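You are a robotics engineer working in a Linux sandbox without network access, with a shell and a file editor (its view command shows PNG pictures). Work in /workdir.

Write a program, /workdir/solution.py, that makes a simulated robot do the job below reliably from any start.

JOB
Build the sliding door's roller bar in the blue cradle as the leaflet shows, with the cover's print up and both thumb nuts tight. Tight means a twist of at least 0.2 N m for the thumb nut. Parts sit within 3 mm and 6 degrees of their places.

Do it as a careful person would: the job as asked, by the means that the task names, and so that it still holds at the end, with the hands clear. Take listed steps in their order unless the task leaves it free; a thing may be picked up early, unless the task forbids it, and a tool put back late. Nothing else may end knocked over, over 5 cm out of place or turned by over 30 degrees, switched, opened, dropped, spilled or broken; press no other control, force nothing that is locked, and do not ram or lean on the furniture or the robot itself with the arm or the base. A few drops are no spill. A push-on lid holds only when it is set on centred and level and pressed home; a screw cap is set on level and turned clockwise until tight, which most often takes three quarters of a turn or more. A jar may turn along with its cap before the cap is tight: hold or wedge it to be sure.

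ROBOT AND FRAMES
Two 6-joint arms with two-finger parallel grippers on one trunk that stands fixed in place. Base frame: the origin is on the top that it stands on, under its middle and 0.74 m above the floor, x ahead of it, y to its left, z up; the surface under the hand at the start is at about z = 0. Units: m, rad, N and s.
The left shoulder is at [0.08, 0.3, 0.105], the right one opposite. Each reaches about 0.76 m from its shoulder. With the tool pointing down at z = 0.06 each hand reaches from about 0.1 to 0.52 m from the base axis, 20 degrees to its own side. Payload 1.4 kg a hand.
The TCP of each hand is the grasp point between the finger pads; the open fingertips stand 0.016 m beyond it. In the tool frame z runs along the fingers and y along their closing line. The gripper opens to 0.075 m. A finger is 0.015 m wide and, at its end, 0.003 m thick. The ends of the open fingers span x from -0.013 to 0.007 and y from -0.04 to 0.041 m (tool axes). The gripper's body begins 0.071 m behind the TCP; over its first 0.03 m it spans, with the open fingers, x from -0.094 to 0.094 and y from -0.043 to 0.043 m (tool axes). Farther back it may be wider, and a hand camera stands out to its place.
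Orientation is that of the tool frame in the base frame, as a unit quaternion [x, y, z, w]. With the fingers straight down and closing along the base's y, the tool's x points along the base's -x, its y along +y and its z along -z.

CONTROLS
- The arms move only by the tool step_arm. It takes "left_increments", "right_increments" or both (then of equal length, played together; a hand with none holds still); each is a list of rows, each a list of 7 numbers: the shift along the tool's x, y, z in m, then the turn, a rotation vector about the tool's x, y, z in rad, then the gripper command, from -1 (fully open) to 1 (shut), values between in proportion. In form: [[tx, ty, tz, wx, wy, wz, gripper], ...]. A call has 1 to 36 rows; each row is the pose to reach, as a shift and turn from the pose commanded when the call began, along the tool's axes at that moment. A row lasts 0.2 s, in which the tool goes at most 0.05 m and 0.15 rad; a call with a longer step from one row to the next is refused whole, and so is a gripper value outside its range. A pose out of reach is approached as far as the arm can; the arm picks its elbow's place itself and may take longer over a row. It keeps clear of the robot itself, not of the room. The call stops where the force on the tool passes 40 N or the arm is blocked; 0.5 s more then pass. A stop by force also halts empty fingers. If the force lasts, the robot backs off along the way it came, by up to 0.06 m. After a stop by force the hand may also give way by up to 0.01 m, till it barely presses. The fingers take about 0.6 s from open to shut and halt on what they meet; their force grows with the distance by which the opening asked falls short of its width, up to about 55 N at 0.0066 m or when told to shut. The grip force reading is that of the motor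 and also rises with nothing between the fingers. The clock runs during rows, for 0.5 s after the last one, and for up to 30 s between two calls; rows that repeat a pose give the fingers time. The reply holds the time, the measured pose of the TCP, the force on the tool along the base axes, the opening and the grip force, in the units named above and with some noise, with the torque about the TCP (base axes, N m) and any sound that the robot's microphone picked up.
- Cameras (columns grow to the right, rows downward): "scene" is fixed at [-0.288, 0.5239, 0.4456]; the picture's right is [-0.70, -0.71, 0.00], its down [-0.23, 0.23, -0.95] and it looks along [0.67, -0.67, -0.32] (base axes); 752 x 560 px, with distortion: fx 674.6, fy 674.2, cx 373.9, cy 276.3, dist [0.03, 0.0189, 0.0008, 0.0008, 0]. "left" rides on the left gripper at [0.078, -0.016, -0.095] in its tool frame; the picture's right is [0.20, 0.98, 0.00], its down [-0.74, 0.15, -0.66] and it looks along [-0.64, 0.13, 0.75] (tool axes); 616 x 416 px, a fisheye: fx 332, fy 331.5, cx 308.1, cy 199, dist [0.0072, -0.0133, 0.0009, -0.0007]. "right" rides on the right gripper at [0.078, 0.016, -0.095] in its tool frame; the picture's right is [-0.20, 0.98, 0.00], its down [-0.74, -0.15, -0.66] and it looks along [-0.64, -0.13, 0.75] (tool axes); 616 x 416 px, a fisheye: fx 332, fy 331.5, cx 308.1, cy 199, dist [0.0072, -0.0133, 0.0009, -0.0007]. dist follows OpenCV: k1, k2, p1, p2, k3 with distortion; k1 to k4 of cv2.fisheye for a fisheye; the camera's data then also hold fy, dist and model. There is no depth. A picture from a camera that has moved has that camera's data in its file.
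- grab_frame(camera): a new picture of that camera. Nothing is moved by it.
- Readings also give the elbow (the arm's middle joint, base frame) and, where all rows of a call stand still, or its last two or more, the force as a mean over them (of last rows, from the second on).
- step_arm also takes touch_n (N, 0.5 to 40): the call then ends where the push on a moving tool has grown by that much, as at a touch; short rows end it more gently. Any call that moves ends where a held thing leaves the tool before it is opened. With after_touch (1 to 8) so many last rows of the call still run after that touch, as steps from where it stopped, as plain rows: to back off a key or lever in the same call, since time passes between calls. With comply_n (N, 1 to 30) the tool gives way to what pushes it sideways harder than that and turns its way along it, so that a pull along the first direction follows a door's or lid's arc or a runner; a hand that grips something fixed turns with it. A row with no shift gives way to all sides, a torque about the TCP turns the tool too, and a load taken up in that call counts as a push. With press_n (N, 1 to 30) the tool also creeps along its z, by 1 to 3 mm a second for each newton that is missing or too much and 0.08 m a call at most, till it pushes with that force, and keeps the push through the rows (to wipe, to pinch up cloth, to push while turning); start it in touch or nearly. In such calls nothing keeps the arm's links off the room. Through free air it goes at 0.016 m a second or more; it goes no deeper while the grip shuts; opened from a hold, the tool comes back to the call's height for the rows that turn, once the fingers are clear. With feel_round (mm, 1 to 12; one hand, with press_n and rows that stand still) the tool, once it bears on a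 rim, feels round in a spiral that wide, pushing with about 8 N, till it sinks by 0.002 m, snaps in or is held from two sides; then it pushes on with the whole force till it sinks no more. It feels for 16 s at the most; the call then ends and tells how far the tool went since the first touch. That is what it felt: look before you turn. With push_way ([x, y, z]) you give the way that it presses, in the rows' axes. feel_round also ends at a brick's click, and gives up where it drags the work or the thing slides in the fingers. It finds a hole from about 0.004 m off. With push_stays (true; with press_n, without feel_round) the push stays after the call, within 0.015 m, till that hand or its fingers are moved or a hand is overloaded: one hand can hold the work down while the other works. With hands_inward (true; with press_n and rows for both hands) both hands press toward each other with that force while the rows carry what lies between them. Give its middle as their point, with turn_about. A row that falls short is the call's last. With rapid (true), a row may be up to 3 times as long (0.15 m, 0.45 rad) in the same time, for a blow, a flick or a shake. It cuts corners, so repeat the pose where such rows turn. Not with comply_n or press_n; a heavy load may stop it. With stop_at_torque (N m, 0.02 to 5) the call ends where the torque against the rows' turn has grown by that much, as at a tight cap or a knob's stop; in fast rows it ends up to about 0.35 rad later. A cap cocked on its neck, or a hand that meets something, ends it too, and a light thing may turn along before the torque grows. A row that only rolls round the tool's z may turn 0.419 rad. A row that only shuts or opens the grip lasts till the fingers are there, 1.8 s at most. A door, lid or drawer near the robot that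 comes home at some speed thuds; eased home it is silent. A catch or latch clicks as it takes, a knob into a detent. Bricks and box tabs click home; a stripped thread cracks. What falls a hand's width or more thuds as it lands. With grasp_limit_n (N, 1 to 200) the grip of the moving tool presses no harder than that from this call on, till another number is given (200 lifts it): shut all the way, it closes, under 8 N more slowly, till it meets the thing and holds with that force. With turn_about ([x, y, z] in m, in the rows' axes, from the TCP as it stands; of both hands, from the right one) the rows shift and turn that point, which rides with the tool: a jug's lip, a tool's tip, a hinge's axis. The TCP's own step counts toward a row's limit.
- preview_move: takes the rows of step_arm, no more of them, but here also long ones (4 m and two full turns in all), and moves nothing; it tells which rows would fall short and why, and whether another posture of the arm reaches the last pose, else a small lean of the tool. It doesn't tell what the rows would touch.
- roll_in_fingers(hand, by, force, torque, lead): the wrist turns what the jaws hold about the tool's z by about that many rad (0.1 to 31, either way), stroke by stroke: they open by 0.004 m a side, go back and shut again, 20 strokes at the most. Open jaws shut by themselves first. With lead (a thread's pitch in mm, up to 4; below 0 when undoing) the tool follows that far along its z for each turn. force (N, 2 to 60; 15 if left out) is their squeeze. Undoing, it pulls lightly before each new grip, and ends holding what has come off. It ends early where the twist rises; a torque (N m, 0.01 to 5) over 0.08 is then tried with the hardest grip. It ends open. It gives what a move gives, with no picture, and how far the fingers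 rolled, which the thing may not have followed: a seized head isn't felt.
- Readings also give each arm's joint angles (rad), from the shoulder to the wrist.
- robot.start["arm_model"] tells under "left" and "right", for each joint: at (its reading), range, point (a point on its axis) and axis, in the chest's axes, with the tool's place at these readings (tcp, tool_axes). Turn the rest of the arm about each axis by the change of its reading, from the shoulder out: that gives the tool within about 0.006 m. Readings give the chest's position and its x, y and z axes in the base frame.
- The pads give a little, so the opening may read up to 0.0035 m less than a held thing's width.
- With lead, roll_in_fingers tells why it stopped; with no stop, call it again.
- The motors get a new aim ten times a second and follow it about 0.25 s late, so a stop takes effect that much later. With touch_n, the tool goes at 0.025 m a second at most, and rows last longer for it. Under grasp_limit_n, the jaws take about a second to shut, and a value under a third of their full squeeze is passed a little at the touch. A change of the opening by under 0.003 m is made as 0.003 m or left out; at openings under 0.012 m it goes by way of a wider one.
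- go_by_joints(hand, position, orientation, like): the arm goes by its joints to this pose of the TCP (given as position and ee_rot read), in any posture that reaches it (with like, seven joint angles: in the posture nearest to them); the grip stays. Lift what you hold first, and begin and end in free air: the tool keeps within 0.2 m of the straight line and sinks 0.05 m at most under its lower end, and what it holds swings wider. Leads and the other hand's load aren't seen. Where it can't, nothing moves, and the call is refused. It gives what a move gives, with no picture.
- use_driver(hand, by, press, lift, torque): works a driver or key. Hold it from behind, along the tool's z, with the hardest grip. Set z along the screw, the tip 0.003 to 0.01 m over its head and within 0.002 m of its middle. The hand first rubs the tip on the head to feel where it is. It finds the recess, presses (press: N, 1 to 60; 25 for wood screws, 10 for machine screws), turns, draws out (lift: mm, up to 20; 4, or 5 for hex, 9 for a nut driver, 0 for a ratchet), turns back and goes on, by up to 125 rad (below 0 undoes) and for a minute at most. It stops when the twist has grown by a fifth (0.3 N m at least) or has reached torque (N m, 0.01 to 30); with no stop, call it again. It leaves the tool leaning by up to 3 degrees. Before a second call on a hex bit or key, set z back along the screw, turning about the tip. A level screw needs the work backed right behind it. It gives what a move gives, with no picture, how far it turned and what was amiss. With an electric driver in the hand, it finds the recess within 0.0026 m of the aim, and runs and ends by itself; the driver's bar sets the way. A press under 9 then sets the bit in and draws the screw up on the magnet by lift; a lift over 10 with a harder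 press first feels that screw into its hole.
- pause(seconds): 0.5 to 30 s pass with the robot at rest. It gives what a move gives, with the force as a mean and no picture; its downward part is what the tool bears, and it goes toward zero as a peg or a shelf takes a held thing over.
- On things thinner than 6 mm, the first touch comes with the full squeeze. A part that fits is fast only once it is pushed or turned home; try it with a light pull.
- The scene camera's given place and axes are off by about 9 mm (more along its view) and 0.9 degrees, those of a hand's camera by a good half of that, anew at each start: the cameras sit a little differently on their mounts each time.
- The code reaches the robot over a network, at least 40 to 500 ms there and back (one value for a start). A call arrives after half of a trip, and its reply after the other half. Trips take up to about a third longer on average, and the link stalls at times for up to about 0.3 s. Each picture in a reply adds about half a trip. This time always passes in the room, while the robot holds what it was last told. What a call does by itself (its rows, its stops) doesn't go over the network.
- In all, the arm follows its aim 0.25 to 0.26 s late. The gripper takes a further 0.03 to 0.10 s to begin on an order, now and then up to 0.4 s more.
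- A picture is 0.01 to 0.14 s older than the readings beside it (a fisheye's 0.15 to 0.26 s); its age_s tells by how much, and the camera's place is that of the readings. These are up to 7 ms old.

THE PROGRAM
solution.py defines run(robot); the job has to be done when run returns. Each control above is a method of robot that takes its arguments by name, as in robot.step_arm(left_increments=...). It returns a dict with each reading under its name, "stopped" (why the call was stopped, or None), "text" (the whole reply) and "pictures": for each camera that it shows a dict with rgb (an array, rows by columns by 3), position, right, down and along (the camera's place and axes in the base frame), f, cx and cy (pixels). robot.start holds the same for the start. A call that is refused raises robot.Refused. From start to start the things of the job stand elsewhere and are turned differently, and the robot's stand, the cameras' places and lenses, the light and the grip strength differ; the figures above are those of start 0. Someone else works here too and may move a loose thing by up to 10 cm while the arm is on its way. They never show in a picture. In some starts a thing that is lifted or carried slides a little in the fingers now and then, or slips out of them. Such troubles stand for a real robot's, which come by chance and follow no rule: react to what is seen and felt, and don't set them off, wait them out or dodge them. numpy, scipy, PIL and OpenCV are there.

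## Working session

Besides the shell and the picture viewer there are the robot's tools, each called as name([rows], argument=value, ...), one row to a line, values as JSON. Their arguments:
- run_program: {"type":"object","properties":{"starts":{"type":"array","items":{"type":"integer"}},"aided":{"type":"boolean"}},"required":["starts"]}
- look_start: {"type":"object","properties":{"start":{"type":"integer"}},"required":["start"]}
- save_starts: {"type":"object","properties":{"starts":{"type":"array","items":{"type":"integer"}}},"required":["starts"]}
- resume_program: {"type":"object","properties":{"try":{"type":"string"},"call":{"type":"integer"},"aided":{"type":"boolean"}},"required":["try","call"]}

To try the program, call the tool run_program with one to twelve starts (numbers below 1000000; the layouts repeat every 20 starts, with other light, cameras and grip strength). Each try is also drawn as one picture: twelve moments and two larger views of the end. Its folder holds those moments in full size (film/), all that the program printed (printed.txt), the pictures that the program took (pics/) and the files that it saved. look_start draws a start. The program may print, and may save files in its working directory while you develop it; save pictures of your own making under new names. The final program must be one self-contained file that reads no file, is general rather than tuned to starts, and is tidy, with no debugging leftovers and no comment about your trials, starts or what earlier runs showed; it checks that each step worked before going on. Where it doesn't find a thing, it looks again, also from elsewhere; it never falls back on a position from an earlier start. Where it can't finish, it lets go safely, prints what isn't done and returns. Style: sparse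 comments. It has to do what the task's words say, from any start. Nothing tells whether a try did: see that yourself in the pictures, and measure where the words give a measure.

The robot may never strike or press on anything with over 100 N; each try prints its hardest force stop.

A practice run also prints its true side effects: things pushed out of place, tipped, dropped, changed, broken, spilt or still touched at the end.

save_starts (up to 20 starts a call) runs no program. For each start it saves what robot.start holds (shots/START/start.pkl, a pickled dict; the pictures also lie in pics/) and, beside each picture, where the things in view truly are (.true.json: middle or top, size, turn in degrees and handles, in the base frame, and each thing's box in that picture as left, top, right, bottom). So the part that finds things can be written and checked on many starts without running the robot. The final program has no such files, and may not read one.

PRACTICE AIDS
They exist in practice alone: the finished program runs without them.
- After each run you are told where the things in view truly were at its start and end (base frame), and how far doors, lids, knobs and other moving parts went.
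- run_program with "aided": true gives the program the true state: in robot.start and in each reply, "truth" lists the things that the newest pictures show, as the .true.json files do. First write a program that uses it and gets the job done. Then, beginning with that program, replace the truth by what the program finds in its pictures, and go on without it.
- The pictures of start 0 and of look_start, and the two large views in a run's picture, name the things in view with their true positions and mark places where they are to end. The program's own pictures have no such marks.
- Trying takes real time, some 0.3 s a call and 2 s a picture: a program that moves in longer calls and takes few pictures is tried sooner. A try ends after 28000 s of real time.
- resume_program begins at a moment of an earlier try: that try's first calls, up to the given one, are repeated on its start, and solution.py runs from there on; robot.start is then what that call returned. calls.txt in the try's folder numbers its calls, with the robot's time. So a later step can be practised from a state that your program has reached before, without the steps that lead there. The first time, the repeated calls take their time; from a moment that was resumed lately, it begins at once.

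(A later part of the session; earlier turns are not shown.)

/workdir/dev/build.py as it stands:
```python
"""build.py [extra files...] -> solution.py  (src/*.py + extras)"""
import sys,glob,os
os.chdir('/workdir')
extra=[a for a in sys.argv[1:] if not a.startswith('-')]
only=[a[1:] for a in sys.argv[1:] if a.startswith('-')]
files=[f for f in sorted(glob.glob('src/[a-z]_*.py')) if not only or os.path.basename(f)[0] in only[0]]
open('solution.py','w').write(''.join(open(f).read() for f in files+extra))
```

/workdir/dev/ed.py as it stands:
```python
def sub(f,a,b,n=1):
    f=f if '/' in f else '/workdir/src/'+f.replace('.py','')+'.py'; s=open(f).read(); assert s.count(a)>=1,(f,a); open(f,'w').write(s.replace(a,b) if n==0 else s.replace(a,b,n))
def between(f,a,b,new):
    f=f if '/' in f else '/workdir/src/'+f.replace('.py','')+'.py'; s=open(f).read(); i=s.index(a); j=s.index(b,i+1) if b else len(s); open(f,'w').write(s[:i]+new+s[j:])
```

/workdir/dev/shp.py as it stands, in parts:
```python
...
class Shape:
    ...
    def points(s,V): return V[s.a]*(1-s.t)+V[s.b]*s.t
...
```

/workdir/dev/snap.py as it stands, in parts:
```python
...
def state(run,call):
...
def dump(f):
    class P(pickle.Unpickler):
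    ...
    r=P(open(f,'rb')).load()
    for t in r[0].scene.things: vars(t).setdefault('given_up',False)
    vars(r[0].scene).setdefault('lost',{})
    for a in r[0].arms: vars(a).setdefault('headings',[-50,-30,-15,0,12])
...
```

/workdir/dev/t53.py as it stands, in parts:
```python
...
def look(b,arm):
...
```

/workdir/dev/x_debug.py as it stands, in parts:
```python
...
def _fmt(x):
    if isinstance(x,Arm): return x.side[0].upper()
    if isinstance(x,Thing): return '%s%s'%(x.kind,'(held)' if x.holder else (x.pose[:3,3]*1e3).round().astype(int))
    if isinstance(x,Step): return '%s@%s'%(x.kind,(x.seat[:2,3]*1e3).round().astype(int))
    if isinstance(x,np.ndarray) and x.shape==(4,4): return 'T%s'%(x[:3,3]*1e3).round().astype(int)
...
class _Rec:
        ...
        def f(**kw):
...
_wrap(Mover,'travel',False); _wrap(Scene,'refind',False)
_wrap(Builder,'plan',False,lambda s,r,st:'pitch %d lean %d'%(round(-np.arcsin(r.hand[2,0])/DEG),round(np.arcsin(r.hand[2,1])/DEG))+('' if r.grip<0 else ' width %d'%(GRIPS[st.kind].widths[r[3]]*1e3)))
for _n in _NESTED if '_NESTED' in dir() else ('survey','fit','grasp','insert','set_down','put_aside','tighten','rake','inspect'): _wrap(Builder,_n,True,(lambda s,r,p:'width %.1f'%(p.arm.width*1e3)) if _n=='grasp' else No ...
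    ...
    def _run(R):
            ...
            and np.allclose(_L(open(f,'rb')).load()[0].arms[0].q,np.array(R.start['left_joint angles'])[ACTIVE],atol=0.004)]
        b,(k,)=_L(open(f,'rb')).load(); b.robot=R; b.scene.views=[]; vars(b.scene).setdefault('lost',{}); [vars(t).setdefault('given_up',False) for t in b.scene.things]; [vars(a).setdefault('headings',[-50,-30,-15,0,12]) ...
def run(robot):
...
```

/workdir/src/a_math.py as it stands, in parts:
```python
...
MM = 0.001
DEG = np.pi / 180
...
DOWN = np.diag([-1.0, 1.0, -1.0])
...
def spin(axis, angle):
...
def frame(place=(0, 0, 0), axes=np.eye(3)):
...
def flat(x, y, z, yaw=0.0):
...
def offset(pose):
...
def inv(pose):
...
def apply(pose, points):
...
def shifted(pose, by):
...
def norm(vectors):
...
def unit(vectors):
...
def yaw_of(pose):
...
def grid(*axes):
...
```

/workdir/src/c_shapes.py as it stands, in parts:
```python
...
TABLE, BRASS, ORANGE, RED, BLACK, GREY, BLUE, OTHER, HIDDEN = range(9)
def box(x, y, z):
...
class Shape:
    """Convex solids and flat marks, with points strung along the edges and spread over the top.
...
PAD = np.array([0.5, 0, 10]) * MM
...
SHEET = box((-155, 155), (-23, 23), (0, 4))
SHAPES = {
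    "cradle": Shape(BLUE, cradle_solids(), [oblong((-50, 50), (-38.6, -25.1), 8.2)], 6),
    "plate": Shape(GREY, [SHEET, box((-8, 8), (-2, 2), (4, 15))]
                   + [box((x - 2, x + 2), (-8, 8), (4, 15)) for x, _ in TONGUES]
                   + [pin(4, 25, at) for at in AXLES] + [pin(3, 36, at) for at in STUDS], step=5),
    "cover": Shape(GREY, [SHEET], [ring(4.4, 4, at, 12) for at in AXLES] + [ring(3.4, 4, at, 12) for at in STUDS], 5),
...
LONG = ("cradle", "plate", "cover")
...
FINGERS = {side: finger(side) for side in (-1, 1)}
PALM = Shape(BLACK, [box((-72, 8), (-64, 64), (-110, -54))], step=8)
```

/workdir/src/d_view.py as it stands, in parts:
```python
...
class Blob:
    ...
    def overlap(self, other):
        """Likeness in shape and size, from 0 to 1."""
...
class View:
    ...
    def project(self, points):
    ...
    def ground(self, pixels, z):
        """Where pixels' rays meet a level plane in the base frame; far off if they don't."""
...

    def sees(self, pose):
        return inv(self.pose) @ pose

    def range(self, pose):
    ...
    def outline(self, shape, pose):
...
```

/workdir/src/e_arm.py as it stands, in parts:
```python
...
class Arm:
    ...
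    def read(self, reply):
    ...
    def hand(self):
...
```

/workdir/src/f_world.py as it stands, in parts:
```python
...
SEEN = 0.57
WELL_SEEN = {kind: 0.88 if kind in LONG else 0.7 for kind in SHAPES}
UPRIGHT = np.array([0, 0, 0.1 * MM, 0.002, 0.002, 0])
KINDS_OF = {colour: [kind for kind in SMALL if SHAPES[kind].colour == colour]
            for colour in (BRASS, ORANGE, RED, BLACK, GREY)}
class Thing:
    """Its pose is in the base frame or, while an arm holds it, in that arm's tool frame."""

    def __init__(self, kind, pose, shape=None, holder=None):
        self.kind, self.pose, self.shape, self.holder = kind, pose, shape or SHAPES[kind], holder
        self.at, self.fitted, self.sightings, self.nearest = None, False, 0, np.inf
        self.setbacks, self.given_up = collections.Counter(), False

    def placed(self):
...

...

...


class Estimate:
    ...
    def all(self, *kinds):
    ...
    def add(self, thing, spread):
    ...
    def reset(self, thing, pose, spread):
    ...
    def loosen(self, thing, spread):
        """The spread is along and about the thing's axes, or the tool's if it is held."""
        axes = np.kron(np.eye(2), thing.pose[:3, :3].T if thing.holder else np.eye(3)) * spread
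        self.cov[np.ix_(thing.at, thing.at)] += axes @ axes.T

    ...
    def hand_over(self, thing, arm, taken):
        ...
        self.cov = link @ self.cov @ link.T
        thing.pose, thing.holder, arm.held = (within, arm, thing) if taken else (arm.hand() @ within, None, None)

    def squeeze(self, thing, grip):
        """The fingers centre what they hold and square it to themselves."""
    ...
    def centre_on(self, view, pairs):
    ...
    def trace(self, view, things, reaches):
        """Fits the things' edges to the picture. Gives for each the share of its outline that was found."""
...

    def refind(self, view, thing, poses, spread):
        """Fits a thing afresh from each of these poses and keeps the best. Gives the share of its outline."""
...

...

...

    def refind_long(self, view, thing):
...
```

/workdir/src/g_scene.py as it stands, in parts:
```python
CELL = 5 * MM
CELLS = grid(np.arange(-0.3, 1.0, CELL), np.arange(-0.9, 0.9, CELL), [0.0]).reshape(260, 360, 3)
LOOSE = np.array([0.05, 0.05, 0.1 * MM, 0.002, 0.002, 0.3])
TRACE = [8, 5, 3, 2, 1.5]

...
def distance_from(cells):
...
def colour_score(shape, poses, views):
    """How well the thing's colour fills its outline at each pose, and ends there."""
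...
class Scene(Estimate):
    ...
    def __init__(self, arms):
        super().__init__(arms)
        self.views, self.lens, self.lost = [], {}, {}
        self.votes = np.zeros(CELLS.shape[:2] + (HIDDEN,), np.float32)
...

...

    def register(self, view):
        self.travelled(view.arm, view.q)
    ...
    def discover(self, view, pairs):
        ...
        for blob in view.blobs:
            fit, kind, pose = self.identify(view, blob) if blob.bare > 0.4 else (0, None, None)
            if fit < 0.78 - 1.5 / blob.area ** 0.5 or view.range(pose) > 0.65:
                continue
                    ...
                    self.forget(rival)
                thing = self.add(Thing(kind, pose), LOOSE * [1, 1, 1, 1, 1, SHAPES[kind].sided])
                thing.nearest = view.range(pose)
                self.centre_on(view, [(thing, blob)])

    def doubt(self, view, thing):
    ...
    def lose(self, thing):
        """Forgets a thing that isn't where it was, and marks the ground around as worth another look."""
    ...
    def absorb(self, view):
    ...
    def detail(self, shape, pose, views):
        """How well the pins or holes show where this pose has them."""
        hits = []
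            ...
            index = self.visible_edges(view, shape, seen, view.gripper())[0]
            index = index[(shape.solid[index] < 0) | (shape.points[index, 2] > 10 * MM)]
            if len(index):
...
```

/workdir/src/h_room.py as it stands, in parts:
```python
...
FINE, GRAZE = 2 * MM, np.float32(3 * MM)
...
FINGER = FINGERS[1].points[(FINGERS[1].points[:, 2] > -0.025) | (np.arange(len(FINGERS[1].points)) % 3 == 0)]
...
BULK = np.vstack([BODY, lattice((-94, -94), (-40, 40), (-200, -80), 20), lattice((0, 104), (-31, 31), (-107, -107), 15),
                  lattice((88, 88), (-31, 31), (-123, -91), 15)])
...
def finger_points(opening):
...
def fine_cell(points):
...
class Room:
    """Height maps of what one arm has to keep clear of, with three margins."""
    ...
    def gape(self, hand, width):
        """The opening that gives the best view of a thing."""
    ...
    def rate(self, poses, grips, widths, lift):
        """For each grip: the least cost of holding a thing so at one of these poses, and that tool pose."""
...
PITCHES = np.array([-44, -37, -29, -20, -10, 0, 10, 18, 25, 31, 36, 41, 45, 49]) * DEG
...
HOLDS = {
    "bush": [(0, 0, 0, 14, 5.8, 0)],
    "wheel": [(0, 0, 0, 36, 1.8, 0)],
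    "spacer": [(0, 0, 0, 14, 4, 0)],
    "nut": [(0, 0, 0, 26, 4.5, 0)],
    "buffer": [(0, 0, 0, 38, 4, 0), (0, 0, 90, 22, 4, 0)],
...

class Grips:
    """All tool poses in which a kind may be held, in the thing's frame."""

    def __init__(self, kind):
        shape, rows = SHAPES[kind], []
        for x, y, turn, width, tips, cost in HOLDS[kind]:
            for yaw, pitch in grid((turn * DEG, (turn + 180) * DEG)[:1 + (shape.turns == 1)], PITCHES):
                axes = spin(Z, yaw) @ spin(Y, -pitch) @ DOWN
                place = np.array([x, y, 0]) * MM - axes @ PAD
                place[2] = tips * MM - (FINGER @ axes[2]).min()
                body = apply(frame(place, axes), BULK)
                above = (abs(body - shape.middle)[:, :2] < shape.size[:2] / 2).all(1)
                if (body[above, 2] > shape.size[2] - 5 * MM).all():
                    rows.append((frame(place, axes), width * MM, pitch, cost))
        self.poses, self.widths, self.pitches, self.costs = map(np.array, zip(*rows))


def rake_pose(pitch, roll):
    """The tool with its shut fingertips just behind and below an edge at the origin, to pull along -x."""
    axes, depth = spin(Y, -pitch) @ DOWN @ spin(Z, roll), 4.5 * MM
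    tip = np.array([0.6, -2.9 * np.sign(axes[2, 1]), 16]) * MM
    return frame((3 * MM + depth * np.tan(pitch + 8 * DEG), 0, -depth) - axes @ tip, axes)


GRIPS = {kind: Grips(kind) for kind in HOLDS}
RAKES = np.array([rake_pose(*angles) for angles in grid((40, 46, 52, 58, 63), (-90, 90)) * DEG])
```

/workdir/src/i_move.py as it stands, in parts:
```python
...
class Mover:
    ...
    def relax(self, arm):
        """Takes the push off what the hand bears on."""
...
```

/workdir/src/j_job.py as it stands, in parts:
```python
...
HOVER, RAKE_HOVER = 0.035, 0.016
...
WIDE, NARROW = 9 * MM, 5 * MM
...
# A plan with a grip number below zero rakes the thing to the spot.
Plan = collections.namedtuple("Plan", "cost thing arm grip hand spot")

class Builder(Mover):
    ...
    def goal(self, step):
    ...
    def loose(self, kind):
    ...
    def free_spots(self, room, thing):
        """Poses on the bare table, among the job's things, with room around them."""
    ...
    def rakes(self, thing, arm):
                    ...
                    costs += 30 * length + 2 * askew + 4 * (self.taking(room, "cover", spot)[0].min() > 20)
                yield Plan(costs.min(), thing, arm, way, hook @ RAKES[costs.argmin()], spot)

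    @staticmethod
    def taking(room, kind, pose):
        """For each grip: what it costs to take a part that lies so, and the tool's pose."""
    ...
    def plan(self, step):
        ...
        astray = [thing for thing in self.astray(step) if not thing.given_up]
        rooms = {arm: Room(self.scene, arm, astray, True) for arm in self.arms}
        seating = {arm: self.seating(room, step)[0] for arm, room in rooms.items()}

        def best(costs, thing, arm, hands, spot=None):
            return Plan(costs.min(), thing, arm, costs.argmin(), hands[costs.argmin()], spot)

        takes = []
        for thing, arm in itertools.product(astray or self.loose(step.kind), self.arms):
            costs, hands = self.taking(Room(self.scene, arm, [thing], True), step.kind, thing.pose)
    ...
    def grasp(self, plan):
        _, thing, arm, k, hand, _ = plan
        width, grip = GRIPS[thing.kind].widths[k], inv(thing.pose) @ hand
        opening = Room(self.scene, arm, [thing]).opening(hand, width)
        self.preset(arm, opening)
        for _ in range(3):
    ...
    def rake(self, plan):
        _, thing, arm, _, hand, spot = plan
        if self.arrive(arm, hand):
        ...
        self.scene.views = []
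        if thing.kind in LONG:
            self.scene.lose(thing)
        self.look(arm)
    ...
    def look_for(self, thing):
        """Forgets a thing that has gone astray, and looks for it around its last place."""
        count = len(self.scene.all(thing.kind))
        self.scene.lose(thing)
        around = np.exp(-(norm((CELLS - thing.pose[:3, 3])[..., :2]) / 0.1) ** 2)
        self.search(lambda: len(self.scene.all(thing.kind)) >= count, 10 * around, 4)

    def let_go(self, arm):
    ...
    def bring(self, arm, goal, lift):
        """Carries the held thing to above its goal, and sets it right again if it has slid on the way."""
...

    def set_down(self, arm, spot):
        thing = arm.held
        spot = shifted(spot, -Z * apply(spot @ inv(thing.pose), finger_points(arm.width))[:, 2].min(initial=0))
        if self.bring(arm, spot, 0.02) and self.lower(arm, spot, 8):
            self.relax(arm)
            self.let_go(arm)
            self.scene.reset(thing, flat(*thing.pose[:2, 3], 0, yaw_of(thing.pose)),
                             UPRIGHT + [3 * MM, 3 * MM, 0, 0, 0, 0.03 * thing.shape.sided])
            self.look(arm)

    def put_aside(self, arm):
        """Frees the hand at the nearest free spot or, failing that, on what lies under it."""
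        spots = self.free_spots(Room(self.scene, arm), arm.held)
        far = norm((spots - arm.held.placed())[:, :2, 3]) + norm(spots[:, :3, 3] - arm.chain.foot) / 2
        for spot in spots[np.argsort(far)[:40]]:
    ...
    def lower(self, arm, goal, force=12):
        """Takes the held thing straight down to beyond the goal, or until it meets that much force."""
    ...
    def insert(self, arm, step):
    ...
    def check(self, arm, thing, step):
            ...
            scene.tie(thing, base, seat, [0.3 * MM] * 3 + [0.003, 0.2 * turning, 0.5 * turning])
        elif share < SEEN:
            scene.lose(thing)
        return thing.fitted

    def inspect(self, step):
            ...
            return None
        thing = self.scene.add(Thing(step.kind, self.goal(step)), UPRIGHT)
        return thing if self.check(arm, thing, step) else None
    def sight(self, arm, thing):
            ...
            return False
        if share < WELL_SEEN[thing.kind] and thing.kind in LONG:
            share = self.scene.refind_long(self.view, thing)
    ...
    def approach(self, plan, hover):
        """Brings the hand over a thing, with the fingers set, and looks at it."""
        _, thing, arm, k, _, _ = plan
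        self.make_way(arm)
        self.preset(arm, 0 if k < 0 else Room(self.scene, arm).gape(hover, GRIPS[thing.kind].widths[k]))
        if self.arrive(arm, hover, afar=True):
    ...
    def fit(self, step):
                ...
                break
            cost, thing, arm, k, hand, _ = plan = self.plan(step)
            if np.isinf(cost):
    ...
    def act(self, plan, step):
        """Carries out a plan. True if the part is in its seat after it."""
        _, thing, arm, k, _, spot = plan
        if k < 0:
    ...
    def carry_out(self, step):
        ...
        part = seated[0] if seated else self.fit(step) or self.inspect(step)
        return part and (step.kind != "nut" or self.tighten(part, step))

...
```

```bash
cd /workdir && python3 dev/drops.py runs/030_*; awk '/def stray_poses/,/^    def [a-rt-z]/' bak/g_scene_with_strays.py; grep -n "rests\|REST" -A8 bak/g_scene_with_strays.py | head -30
```

```text
82 pla r12 #57 d193 z22 t1 | bus r5 #93 d76 z8 t0 | bus r3 #122 d81 z8 t0 | bus r8 #152 d360 z8 t103 | whe r12 #241 d173 z6 t180 | whe r6 #275 d148 z6 t0 | whe r5 #307 d97 z6 t180 | whe r16 #337 d203 z6 t180 | spa r13 #389 ? | spa r3 #424 d53 z8 t180 | gui r12 #460 d81 z8 t0 | buf r8 #493 d124 z8 t0 | buf r3 #524 d75 z8 t0 | cov r15 #557 d180 z6 t9 | nut r6 #592 d130 z14 t90
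85 pla r14 #45 d62 z22 t1 | bus r5 #108 d157 z8 t103 | bus r6 #137 d7 z8 t174 | whe r14 #246 d118 z35 t4 | whe r5 #308 d99 z6 t0 | whe r10 #346 d232 z6 t0 | whe r12 #375 d126 z46 t90 | spa r12 #411 d71 z48 t4 | gui r8 #470 d10 z8 t0 | buf r5 #505 d59 z11 t90 | cov r6 #578 d204 z9 t18 | nut r3 #608 d136 z7 t0 | nut r10 #638 d120 z10 t168
88 pla r13 #55 d80 z23 t14 | bus r3 #93 d111 z8 t103 | bus r5 #124 d93 z8 t103 | whe r3 #300 d62 z6 t0 | whe r8 #331 d323 z6 t0 | whe r16 #366 d191 z14 t151 | spa r5 #415 d156 z7 t90 | spa r3 #446 d124 z7 t90 | gui r18 #550 d185 z18 t90 | buf r7 #605 d46 z8 t0 | buf r8 #641 d174 z11 t168 | cov r13 #683 d28 z45 t1 | nut r3 #720 d268 z35 t1 | nut r8 #749 ?
90 pla r7 #58 d146 z19 t0 | bus r18 #95 d168 z8 t0 | bus r2 #126 d110 z8 t0 | bus r9 #155 d28 z36 t0 | whe r3 #214 d193 z27 t0 | whe r8 #246 d198 z6 t0 | whe r11 #280 d142 z6 t0 | whe r16 #325 d98 z45 t47 | spa r4 #362 d106 z8 t0 | spa r12 #391 d14 z36 t0 | gui r8 #429 d27 z8 t0 | buf r5 #531 d87 z8 t0 | buf r17 #562 d256 z8 t180 | cov r5 #595 d178 z16 t0 | nut r11 #672 d135 z71 t2 | nut r17 #740 ?
93 pla r11 #59 d165 z24 t17 | bus r2 #91 d25 z8 t0 | bus r16 #123 d74 z36 t103 | bus r9 #163 d162 z8 t103 | whe r4 #250 d54 z6 t0 | whe r10 #281 d205 z6 t0 | whe r10 #317 d153 z6 t180 | whe r4 #349 d98 z6 t180 | spa r11 #405 d311 z7 t90 | gui r7 #457 d63 z8 t0 | buf r14 #521 ? | buf r7 #555 d173 z8 t0 | cov r12 #587 d183 z7 t11 | nut r7 #620 d105 z7 t0 | nut r16 #651 d65 z61 t0
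96 pla r18 #45 d278 z23 t2 | bus r7 #90 d100 z8 t103 | bus r18 #125 d138 z8 t0 | bus r4 #157 d110 z8 t103 | whe r10 #263 d79 z6 t0 | whe r11 #295 d151 z11 t162 | whe r16 #326 d24 z34 t0 | spa r11 #431 d91 z35 t90 | spa r17 #500 d64 z36 t0 | gui r5 #544 d79 z8 t0 | buf r15 #594 d104 z44 t115 | buf r18 #685 d329 z8 t0 | cov r8 #727 d187 z16 t12 | nut r10 #837 ?
    def stray_poses(self, shape):
        """For each patch of a shape's colour in the last picture that nothing accounts for: its likeliest poses."""
        views = [view.without(part for part in self.blockers(view) if part[0].colour == shape.colour)
                 for view in self.views[:-6:-1]]
        tall = self.terrain()[0]
        for contour in views[0].patches(shape.colour) if views else ():
            places = views[0].ground(contour.mean((0, 1)), np.arange(7, 72, 4) * MM)
            distance = norm(places[0] - views[0].pose[:3, 3])
            size = cv2.contourArea(contour) / (views[0].focal[0] * shape.radius / distance) ** 2
            if distance > 0.45 or not 0.4 < size < 6 or tall[cell_of(places)].min() > 0:
                continue
            shown = [view for view in views if (view.colour_at(apply(inv(view.pose), places)) == shape.colour).any()]
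            poses = (frame(places[:, None], TUMBLES) @ frame(-shape.middle)).reshape(-1, 4, 4)
            if len(shown) > 1:
                starts = poses[np.argsort(-colour_score(shape, poses, shown[:3]))[:8]]
                fits = [fit_colour(shape, pose, shown[:3], [2 * MM] * 3 + [0.2] * 3) for pose in starts]
                yield sorted(fits, key=lambda fit: -fit[1])
```

```bash
cd /workdir && python3 - <<'E'
import sys; sys.path.insert(0,'dev')
from ed import *
# shapes
sub('c_shapes','''PALM = Shape(BLACK, [box((-72, 8), (-64, 64), (-110, -54))], step=8)
''','''PALM = Shape(BLACK, [box((-72, 8), (-64, 64), (-110, -54))], step=8)
# The ways in which a small part may lie after a fall: degrees about its x and y axes.
FALLS = {"bush": [(0, 103)], "wheel": [(0, 90)], "spacer": [(0, 90)], "nut": [(0, 90), (0, 180)],
         "buffer": [(0, 90), (90, 0)], "guide": [(0, 90), (-90, 0)]}


@functools.cache
def lying(shape, tilt):
    """A shape's poses at this tilt and all headings, resting on z = 0 with its middle over the origin."""
    axes = spin(X, tilt[0] * DEG) @ spin(Y, tilt[1] * DEG)
    headings = np.arange(0, 360 / (shape.turns or 360) if abs(axes[2, 2]) > 0.999 else 360, 12) * DEG
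    height = -((np.vstack(shape.solids) - shape.middle) @ axes[2]).min()
    return frame(Z * height, spin(Z, headings) @ axes) @ frame(-shape.middle)
''')
sub('d_view','''    def sees(self, pose):''','''    def poses_at(self, pixel, shape, tilt, floor):
        """The poses in which a shape lies at this tilt on a level floor, with its middle at the pixel."""
        poses = shifted(lying(shape, tilt), Z * floor)
        return shifted(poses, self.ground(pixel, apply(poses[0], shape.middle)[2]) * [1, 1, 0])

    def sees(self, pose):''')
# things
sub('f_world','''    """Its pose is in the base frame or, while an arm holds it, in that arm's tool frame."""
''','''    """Its pose is in the base frame or, while an arm holds it, in that arm's tool frame.

    A part that may have fallen has a floor: the height of what it lies on.
    """
''')
sub('f_world','''        self.setbacks, self.given_up = collections.Counter(), False
''','''        self.setbacks, self.given_up, self.floor = collections.Counter(), False, None

    def toppled(self):
        return self.floor is not None and self.pose[2, 2] < 0.9

    def level(self, shift, turn):
        """A spread for a thing that stays on its level ground."""
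        return np.array([shift, shift, 0.1 * MM, 0.002, 0.002, turn * (self.shape.sided or self.toppled())])
''')
sub('f_world','''        """The spread is along and about the thing's axes, or the tool's if it is held."""
        axes = np.kron(np.eye(2), thing.pose[:3, :3].T if thing.holder else np.eye(3)) * spread
''','''        """The spread is along and about the thing's axes; the tool's if it is held, the base's if it has toppled."""
        axes = np.kron(np.eye(2), thing.pose[:3, :3].T if thing.holder or thing.toppled() else np.eye(3)) * spread
''')
sub('f_world','''UPRIGHT = np.array([0, 0, 0.1 * MM, 0.002, 0.002, 0])
''','')
sub('f_world','''if taken else (arm.hand() @ within, None, None)
''','''if taken else (arm.hand() @ within, None, None)
        thing.floor = None
''')
between('f_world','    def refind(self, view, thing, poses, spread):','''        if thing.kind in LONG:
            share, thing.pose = best_of''','''    def fits(self, view, thing, starts, spread, reaches=(14, 9, 5, 3, 2, 1.5)):
        """Fits a thing alone from each of these poses, changing nothing. Gives (share of its outline, pose) pairs."""
        trial, before, fits = copy.copy(self), thing.pose, []
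        for thing.pose in starts:
            trial.cov = np.zeros_like(self.cov)
            trial.loosen(thing, spread)
            fits.append((trial.trace(view, [thing], reaches).get(thing, 0), thing.pose))
        thing.pose = before
        return fits

    def refind(self, view, thing, poses, spread):
        """Fits a thing afresh from each of these poses and keeps the best. Gives the share of its outline."""
        before = thing.pose

        def best_of(starts, *reaches):
            return max(self.fits(view, thing, starts, spread, *reaches),
                       key=lambda fit: fit[0] - norm(offset(inv(before) @ fit[1]).reshape(2, 3)) @ (4, 0.4))

        share, thing.pose = best_of(poses)
''')
# scene
sub('g_scene','''LOOSE = np.array([0.05, 0.05, 0.1 * MM, 0.002, 0.002, 0.3])
''','')
sub('g_scene','self.views, self.lens, self.lost = [], {}, {}','self.views, self.lens, self.lost, self.fallen = [], {}, {}, set()')
between('g_scene','''    @staticmethod
    def identify''','    def register','''    def identify(self, view, blob, floor):
        """The kind and pose that match a blob best. Only kinds of which one has fallen may lie any other way."""
        best = 0.0, None, None
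        for kind in KINDS_OF[blob.colour]:
            if kind in self.fallen:
                tilts = [(0, 0), *FALLS[kind]] if floor or blob.bare > 0.2 else []
            else:
                tilts = [(0, 0)] if blob.bare > 0.4 and not floor else []
            for tilt in tilts:
                for pose in view.poses_at(blob.middle, SHAPES[kind], tilt, floor):
                    fit = blob.overlap(view.outline(SHAPES[kind], view.sees(pose))) - 0.02 * any(tilt)
                    if fit > best[0]:
                        best = fit, kind, pose
        return best

    def floor_under(self, view, blob):
        """The height of the plate's or the cover's face, if a fallen part may lie on it at this blob."""
        floors = [0.0]
        if self.fallen.intersection(KINDS_OF[blob.colour]):
            for strip in [t for t in self.all("plate", "cover") if not t.holder]:
                floor = strip.pose[2, 3] + SHEET[-1, 2]
                if (abs(apply(inv(strip.pose), view.ground(blob.middle, floor + 7 * MM))) < SHEET[-1])[:2].all():
                    floors.append(floor)
        return max(floors)

''')
sub('g_scene','''            fit, kind, pose = self.identify(view, blob) if blob.bare > 0.4 else (0, None, None)
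''','''            floor = self.floor_under(view, blob)
            fit, kind, pose = self.identify(view, blob, floor)
''')
sub('g_scene','''                thing = self.add(Thing(kind, pose), LOOSE * [1, 1, 1, 1, 1, SHAPES[kind].sided])
                thing.nearest = view.range(pose)
                self.centre_on(view, [(thing, blob)])
''','''                thing = Thing(kind, pose)
                thing.nearest, thing.floor = view.range(pose), floor if kind in self.fallen else None
                self.centre_on(view, [(self.add(thing, thing.level(0.05, 0.3)), blob)])

    def find_tilt(self, view, thing):
        """Finds from close by how a part lies that may have fallen. Gives the share of its outline."""
        shape, starts = thing.shape, []
        pixel = view.project(apply(view.sees(thing.pose), shape.middle))
        for tilt in (0, 0), *FALLS[thing.kind]:
            poses = view.poses_at(pixel, shape, tilt, thing.floor)
            starts += list(poses[np.argsort(-colour_score(shape, poses, [view]))[:8]])
        fits = self.fits(view, thing, starts, [4 * MM, 4 * MM, 0, 0, 0, 0.2])
        share, thing.pose = max(fits, key=lambda fit: fit[0] + 2 * self.detail(shape, fit[1], [view]))
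        self.reset(thing, thing.pose, thing.level(0.01, 0.1))
        self.trace(view, [thing], [3, 2, 1.5])
        return share
''')
sub('g_scene','''        """How well the pins or holes show where this pose has them."""''','''        """How well a small part's edges, or a strip's pins or holes, show where this pose has them."""''')
sub('g_scene','index[(shape.solid[index] < 0) | (shape.points[index, 2] > 10 * MM)]','index[(shape.solid[index] < 0) | (shape.points[index, 2] > 10 * MM) | (shape.radius < 0.1)]')
# grips
between('h_room','class Grips:','def rake_pose','''class Grips:
    """All tool poses in which a kind may be held, in the thing's frame: from above, or all round for a toppled one."""

    def __init__(self, kind, all_round=False):
        shape, rows = SHAPES[kind], []
        pitches = np.arange(-180, 180, 5) * DEG if all_round else PITCHES
        for x, y, turn, width, tips, cost in HOLDS[kind]:
            for yaw, pitch in grid((turn * DEG, (turn + 180) * DEG)[:1 + (shape.turns == 1)], pitches):
                axes = spin(Z, yaw) @ spin(Y, -pitch) @ DOWN
                if all_round:
                    place = np.array([x, y, tips + 4]) * MM - axes @ (PAD + 2 * MM * Z)
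                else:
                    place = np.array([x, y, 0]) * MM - axes @ PAD
                    place[2] = tips * MM - (FINGER @ axes[2]).min()
                body = apply(frame(place, axes), BULK)
                above = (abs(body - shape.middle)[:, :2] < shape.size[:2] / 2).all(1)
                if all_round or (body[above, 2] > shape.size[2] - 5 * MM).all():
                    rows.append((frame(place, axes), width * MM, pitch, cost))
        self.poses, self.widths, self.pitches, self.costs = map(np.array, zip(*rows))


''')
sub('h_room','''GRIPS = {kind: Grips(kind) for kind in HOLDS}
''','''GRIPS = {kind: Grips(kind) for kind in HOLDS}
ALL_ROUND = {kind: Grips(kind, True) for kind in FALLS}
''')
# job
sub('j_job','"cost thing arm grip hand spot")','"cost thing arm grip width hand spot")')
sub('j_job','Plan(costs.min(), thing, arm, way, hook @','Plan(costs.min(), thing, arm, way, 0, hook @')
sub('j_job','''            return Plan(costs.min(), thing, arm, costs.argmin(), hands[costs.argmin()], spot)
''','''            k = costs.argmin()
            return Plan(costs[k], thing, arm, k, grips.widths[k], hands[k], spot)
''')
sub('j_job','''    @staticmethod
    def taking(''','''    def rightings(self, thing, arm):
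        """Plans to set a toppled part down so that it tips upright or, as a stage, to lay it where that can be done."""
        room, shape, grips = Room(self.scene, arm, [thing], True), thing.shape, ALL_ROUND[thing.kind]

        def holding(poses, chosen):
            costs, hands = room.rate(poses, grips.poses[chosen], grips.widths[chosen] + WIDE, HOVER)
            return costs + 20 * (1 + hands[:, 2, 2]) ** 2 + np.where(abs(hands[:, 2, 1]) < 0.2, 0, np.inf), hands

        poses = thing.pose @ shape.spins
        taking, hands = holding(poses[abs(poses[:, 2, 1]) < abs(thing.pose[2, 1]) + 0.1], slice(None))
        taking += grips.costs + [2 * thing.setbacks[arm, k] + thing.setbacks[arm] for k in range(len(taking))]
        usable, = np.nonzero(np.isfinite(taking))
        tilts = itertools.product(FALLS[thing.kind][:1 + shape.sided], (0.2, 1.8)[:1 + (shape.colour != BRASS)])
        standing = np.vstack([lying(shape, (x * share, y * share)) for (x, y), share in tilts])
        places = np.unique(self.free_spots(room, thing)[:, :3, 3], axis=0)
        far = abs(norm(places - arm.chain.foot) - 0.3) + 0.1 * norm(places - thing.pose[:3, 3])
        far -= np.minimum(distance_from(room.easy)[fine_cell(places)] * FINE / CELL, 0.1)
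        yield Plan(np.inf, thing, arm, 0, 0, None, None)
        for place in places[np.argsort(far)[:16:2]] if len(usable) else ():
            stages = [shifted(lying(shape, tilt), place) for tilt in FALLS[thing.kind]]
            stages = [poses[abs(poses[:, :3, 2] @ unit(place - arm.chain.foot)) < 0.35] for poses in stages]
            for onward, poses in enumerate([shifted(standing, place), *stages]):
                costs, there = holding(poses, usable)
                costs += taking[usable] + 20 * onward
                k = usable[costs.argmin()]
                yield Plan(costs.min(), thing, arm, k, grips.widths[k], hands[k],
                           there[costs.argmin()] @ inv(grips.poses[k]))

    @staticmethod
    def taking(''')
sub('j_job','''        rooms = {arm: Room(self.scene, arm, astray, True) for arm in self.arms}
''','''        things = astray or self.loose(step.kind)
        if all(thing.toppled() for thing in things):
            return min((plan for arm in self.arms for plan in self.rightings(things[0], arm)), key=lambda p: p.cost)
        rooms = {arm: Room(self.scene, arm, astray, True) for arm in self.arms}
''')
sub('j_job','itertools.product(astray or self.loose(step.kind), self.arms)','itertools.product([t for t in things if not t.toppled()], self.arms)')
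sub('j_job','''        _, thing, arm, k, hand, _ = plan
        width, grip = GRIPS[thing.kind].widths[k], inv(thing.pose) @ hand
        opening = Room(self.scene, arm, [thing]).opening(hand, width)
''','''        _, thing, arm, _, width, hand, _ = plan
        grip, opening = inv(thing.pose) @ hand, Room(self.scene, arm, [thing]).opening(hand, width)
''')
sub('j_job','_, thing, arm, _, hand, spot = plan','_, thing, arm, _, _, hand, spot = plan')
sub('j_job','''        count = len(self.scene.all(thing.kind))
        self.scene.lose(thing)
''','''        count = len(self.scene.all(thing.kind))
        self.scene.lose(thing)
        self.scene.fallen.add(thing.kind)
''')
sub('j_job','Forgets a thing that has gone astray, and','Forgets a thing that has fallen, and')
between('j_job','    def set_down(self','    def put_aside','''    def set_down(self, arm, spot):
        thing, upright = arm.held, spot[2, 2] > 0.999
        if upright:
            spot = shifted(spot, -Z * apply(spot @ inv(thing.pose), finger_points(arm.width))[:, 2].min(initial=0))
        if self.bring(arm, spot, 0.02) and self.lower(arm, spot, 8):
            self.relax(arm)
            self.let_go(arm)
            if upright:
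                self.scene.reset(thing, flat(*thing.pose[:2, 3], 0, yaw_of(thing.pose)), thing.level(3 * MM, 0.03))
            else:
                self.scene.lose(thing)
            self.look(arm)

''')
sub('j_job','Thing(step.kind, self.goal(step)), UPRIGHT)','Thing(step.kind, self.goal(step)), np.zeros(6))')
between('j_job','''        if share < WELL_SEEN[thing.kind] and thing.kind in LONG:''','''        if share < SEEN:
            self.scene.lose(thing)
        return share >= SEEN''','''        if thing.floor is not None:
            share = self.scene.find_tilt(self.view, thing)
        elif share < WELL_SEEN[thing.kind] and thing.kind in LONG:
            share = self.scene.refind_long(self.view, thing)
        elif share < WELL_SEEN[thing.kind]:
            starts = shifted(thing.pose, grid((0, -7, 7), (0, -7, 7), [0]) * MM)
            share = self.scene.refind(self.view, thing, starts, thing.level(4 * MM, 0.2))
''')
sub('j_job','''        _, thing, arm, k, _, _ = plan
''','''        _, thing, arm, k, width, _, _ = plan
''')
sub('j_job','gape(hover, GRIPS[thing.kind].widths[k])','gape(hover, width)')
sub('j_job','cost, thing, arm, k, hand, _ = plan','cost, thing, arm, k, _, hand, _ = plan')
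sub('j_job','_, thing, arm, k, _, spot = plan','_, thing, arm, k, _, _, spot = plan')
sub('j_job','''        return part and (step.kind''','''        if not part:
            self.scene.fallen.add(step.kind)
        return part and (step.kind''')
# harness
sub('/workdir/dev/x_debug.py',"""lambda s,r,st:'pitch %d lean %d'%(round(-np.arcsin(r.hand[2,0])/DEG),round(np.arcsin(r.hand[2,1])/DEG))+('' if r.grip<0 else ' width %d'%(GRIPS[st.kind].widths[r[3]]*1e3)))""","""lambda s,r,st:'' if r.hand is None else 'pitch %d lean %d width %d'%(round(-np.arcsin(r.hand[2,0])/DEG),round(np.arcsin(r.hand[2,1])/DEG),r.width*1e3)+(' to tilt %d'%(np.arccos(r.spot[2,2]*.999999)/DEG) if r.thing.toppled() else ''))""")
sub('/workdir/dev/x_debug.py',"""(x.pose[:3,3]*1e3).round().astype(int))
    if isinstance(x,Step)""","""(x.pose[:3,3]*1e3).round().astype(int))+('' if x.floor is None else 't%.0f'%(np.arccos(x.pose[2,2]*.999999)/DEG))
    if isinstance(x,Step)""")
sub('/workdir/dev/x_debug.py',"vars(b.scene).setdefault('lost',{});","vars(b.scene).setdefault('lost',{}); vars(b.scene).setdefault('fallen',set()); [vars(t).setdefault('floor',None) for t in b.scene.things];")
sub('/workdir/dev/snap.py',"    vars(r[0].scene).setdefault('lost',{})","    vars(r[0].scene).setdefault('lost',{}); vars(r[0].scene).setdefault('fallen',set()); [vars(t).setdefault('floor',None) for t in r[0].scene.things]")
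E
python3 dev/build.py && python3 dev/lint.py; cat > dev/t59.py <<'E'
"""find_tilt on all ordinary close looks: any false topples?"""
from snap import *
import re
os.chdir('/workdir'); out=collections.defaultdict(list)
for run in sys.argv[1:]:
    for m in re.finditer(r'#(\d+)\] grasp \(\S+ (\w+)\[([^\]]*)\]',open(run+'/log.txt').read()):
        p=np.array(m[3].split(),float)*MM; c=int(m[1])
        if m[2] in LONG or p[2]>.002: continue
        W,v=state(run,c); W.absorb(v); t=min(W.all(m[2]),key=lambda t:norm(t.pose[:3,3]-p)); t.floor=0.; p=t.pose.copy()
        S={}; f=W.fits
        def g(*a):
            r=f(*a)
            for s,P in r: k=round(P[2,2]); S[k]=max(S.get(k,0),s+2*W.detail(t.shape,P,[v]))
            return r
        W.fits=g; s=W.find_tilt(v,t); out[t.kind].append(S[1]-max(x for k,x in S.items() if k<1))
        if t.toppled() or norm((t.pose-p)[:3,3])>MM: print(run[5:],c,t.kind,t.pose[2,2].round(2),round(s,2),round(out[t.kind][-1],2))
for k in out: print(k,len(out[k]),np.percentile(out[k],[0,5,25,50]))
E
cd dev; (OMP_NUM_THREADS=1 python3 t59.py runs/040_start20{3,6,8,9} runs/040_start210 > /tmp/a.txt 2>&1 & OMP_NUM_THREADS=1 python3 t59.py runs/040_start21{3,4,5,6,7} 2>&1 | tail -20; wait; tail -20 /tmp/a.txt)
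```

```text
long []
unused ['_', 'run'] []
undefined set()
words [] 2198
040_start213 288 guide 1.0 1.0 1.85
040_start214 421 nut -1.0 1.0 -0.03
bush 23 [0.5  0.59 0.65 0.79]
wheel 20 [1.18 1.46 1.57 1.6 ]
spacer 11 [0.29 0.32 0.41 0.45]
guide 6 [1.78 1.78 1.8  1.83]
buffer 12 [0.69 0.83 1.01 1.12]
nut 14 [-0.03  0.17  0.3   0.5 ]
040_start206 117 bush 1.0 0.89 1.17
bush 26 [0.6  0.69 0.81 0.9 ]
wheel 22 [1.49 1.52 1.56 1.6 ]
spacer 11 [0.21 0.27 0.42 0.48]
guide 6 [1.64 1.66 1.71 1.77]
buffer 12 [0.73 0.74 0.8  1.1 ]
nut 10 [0.42 0.43 0.46 0.5 ]
```

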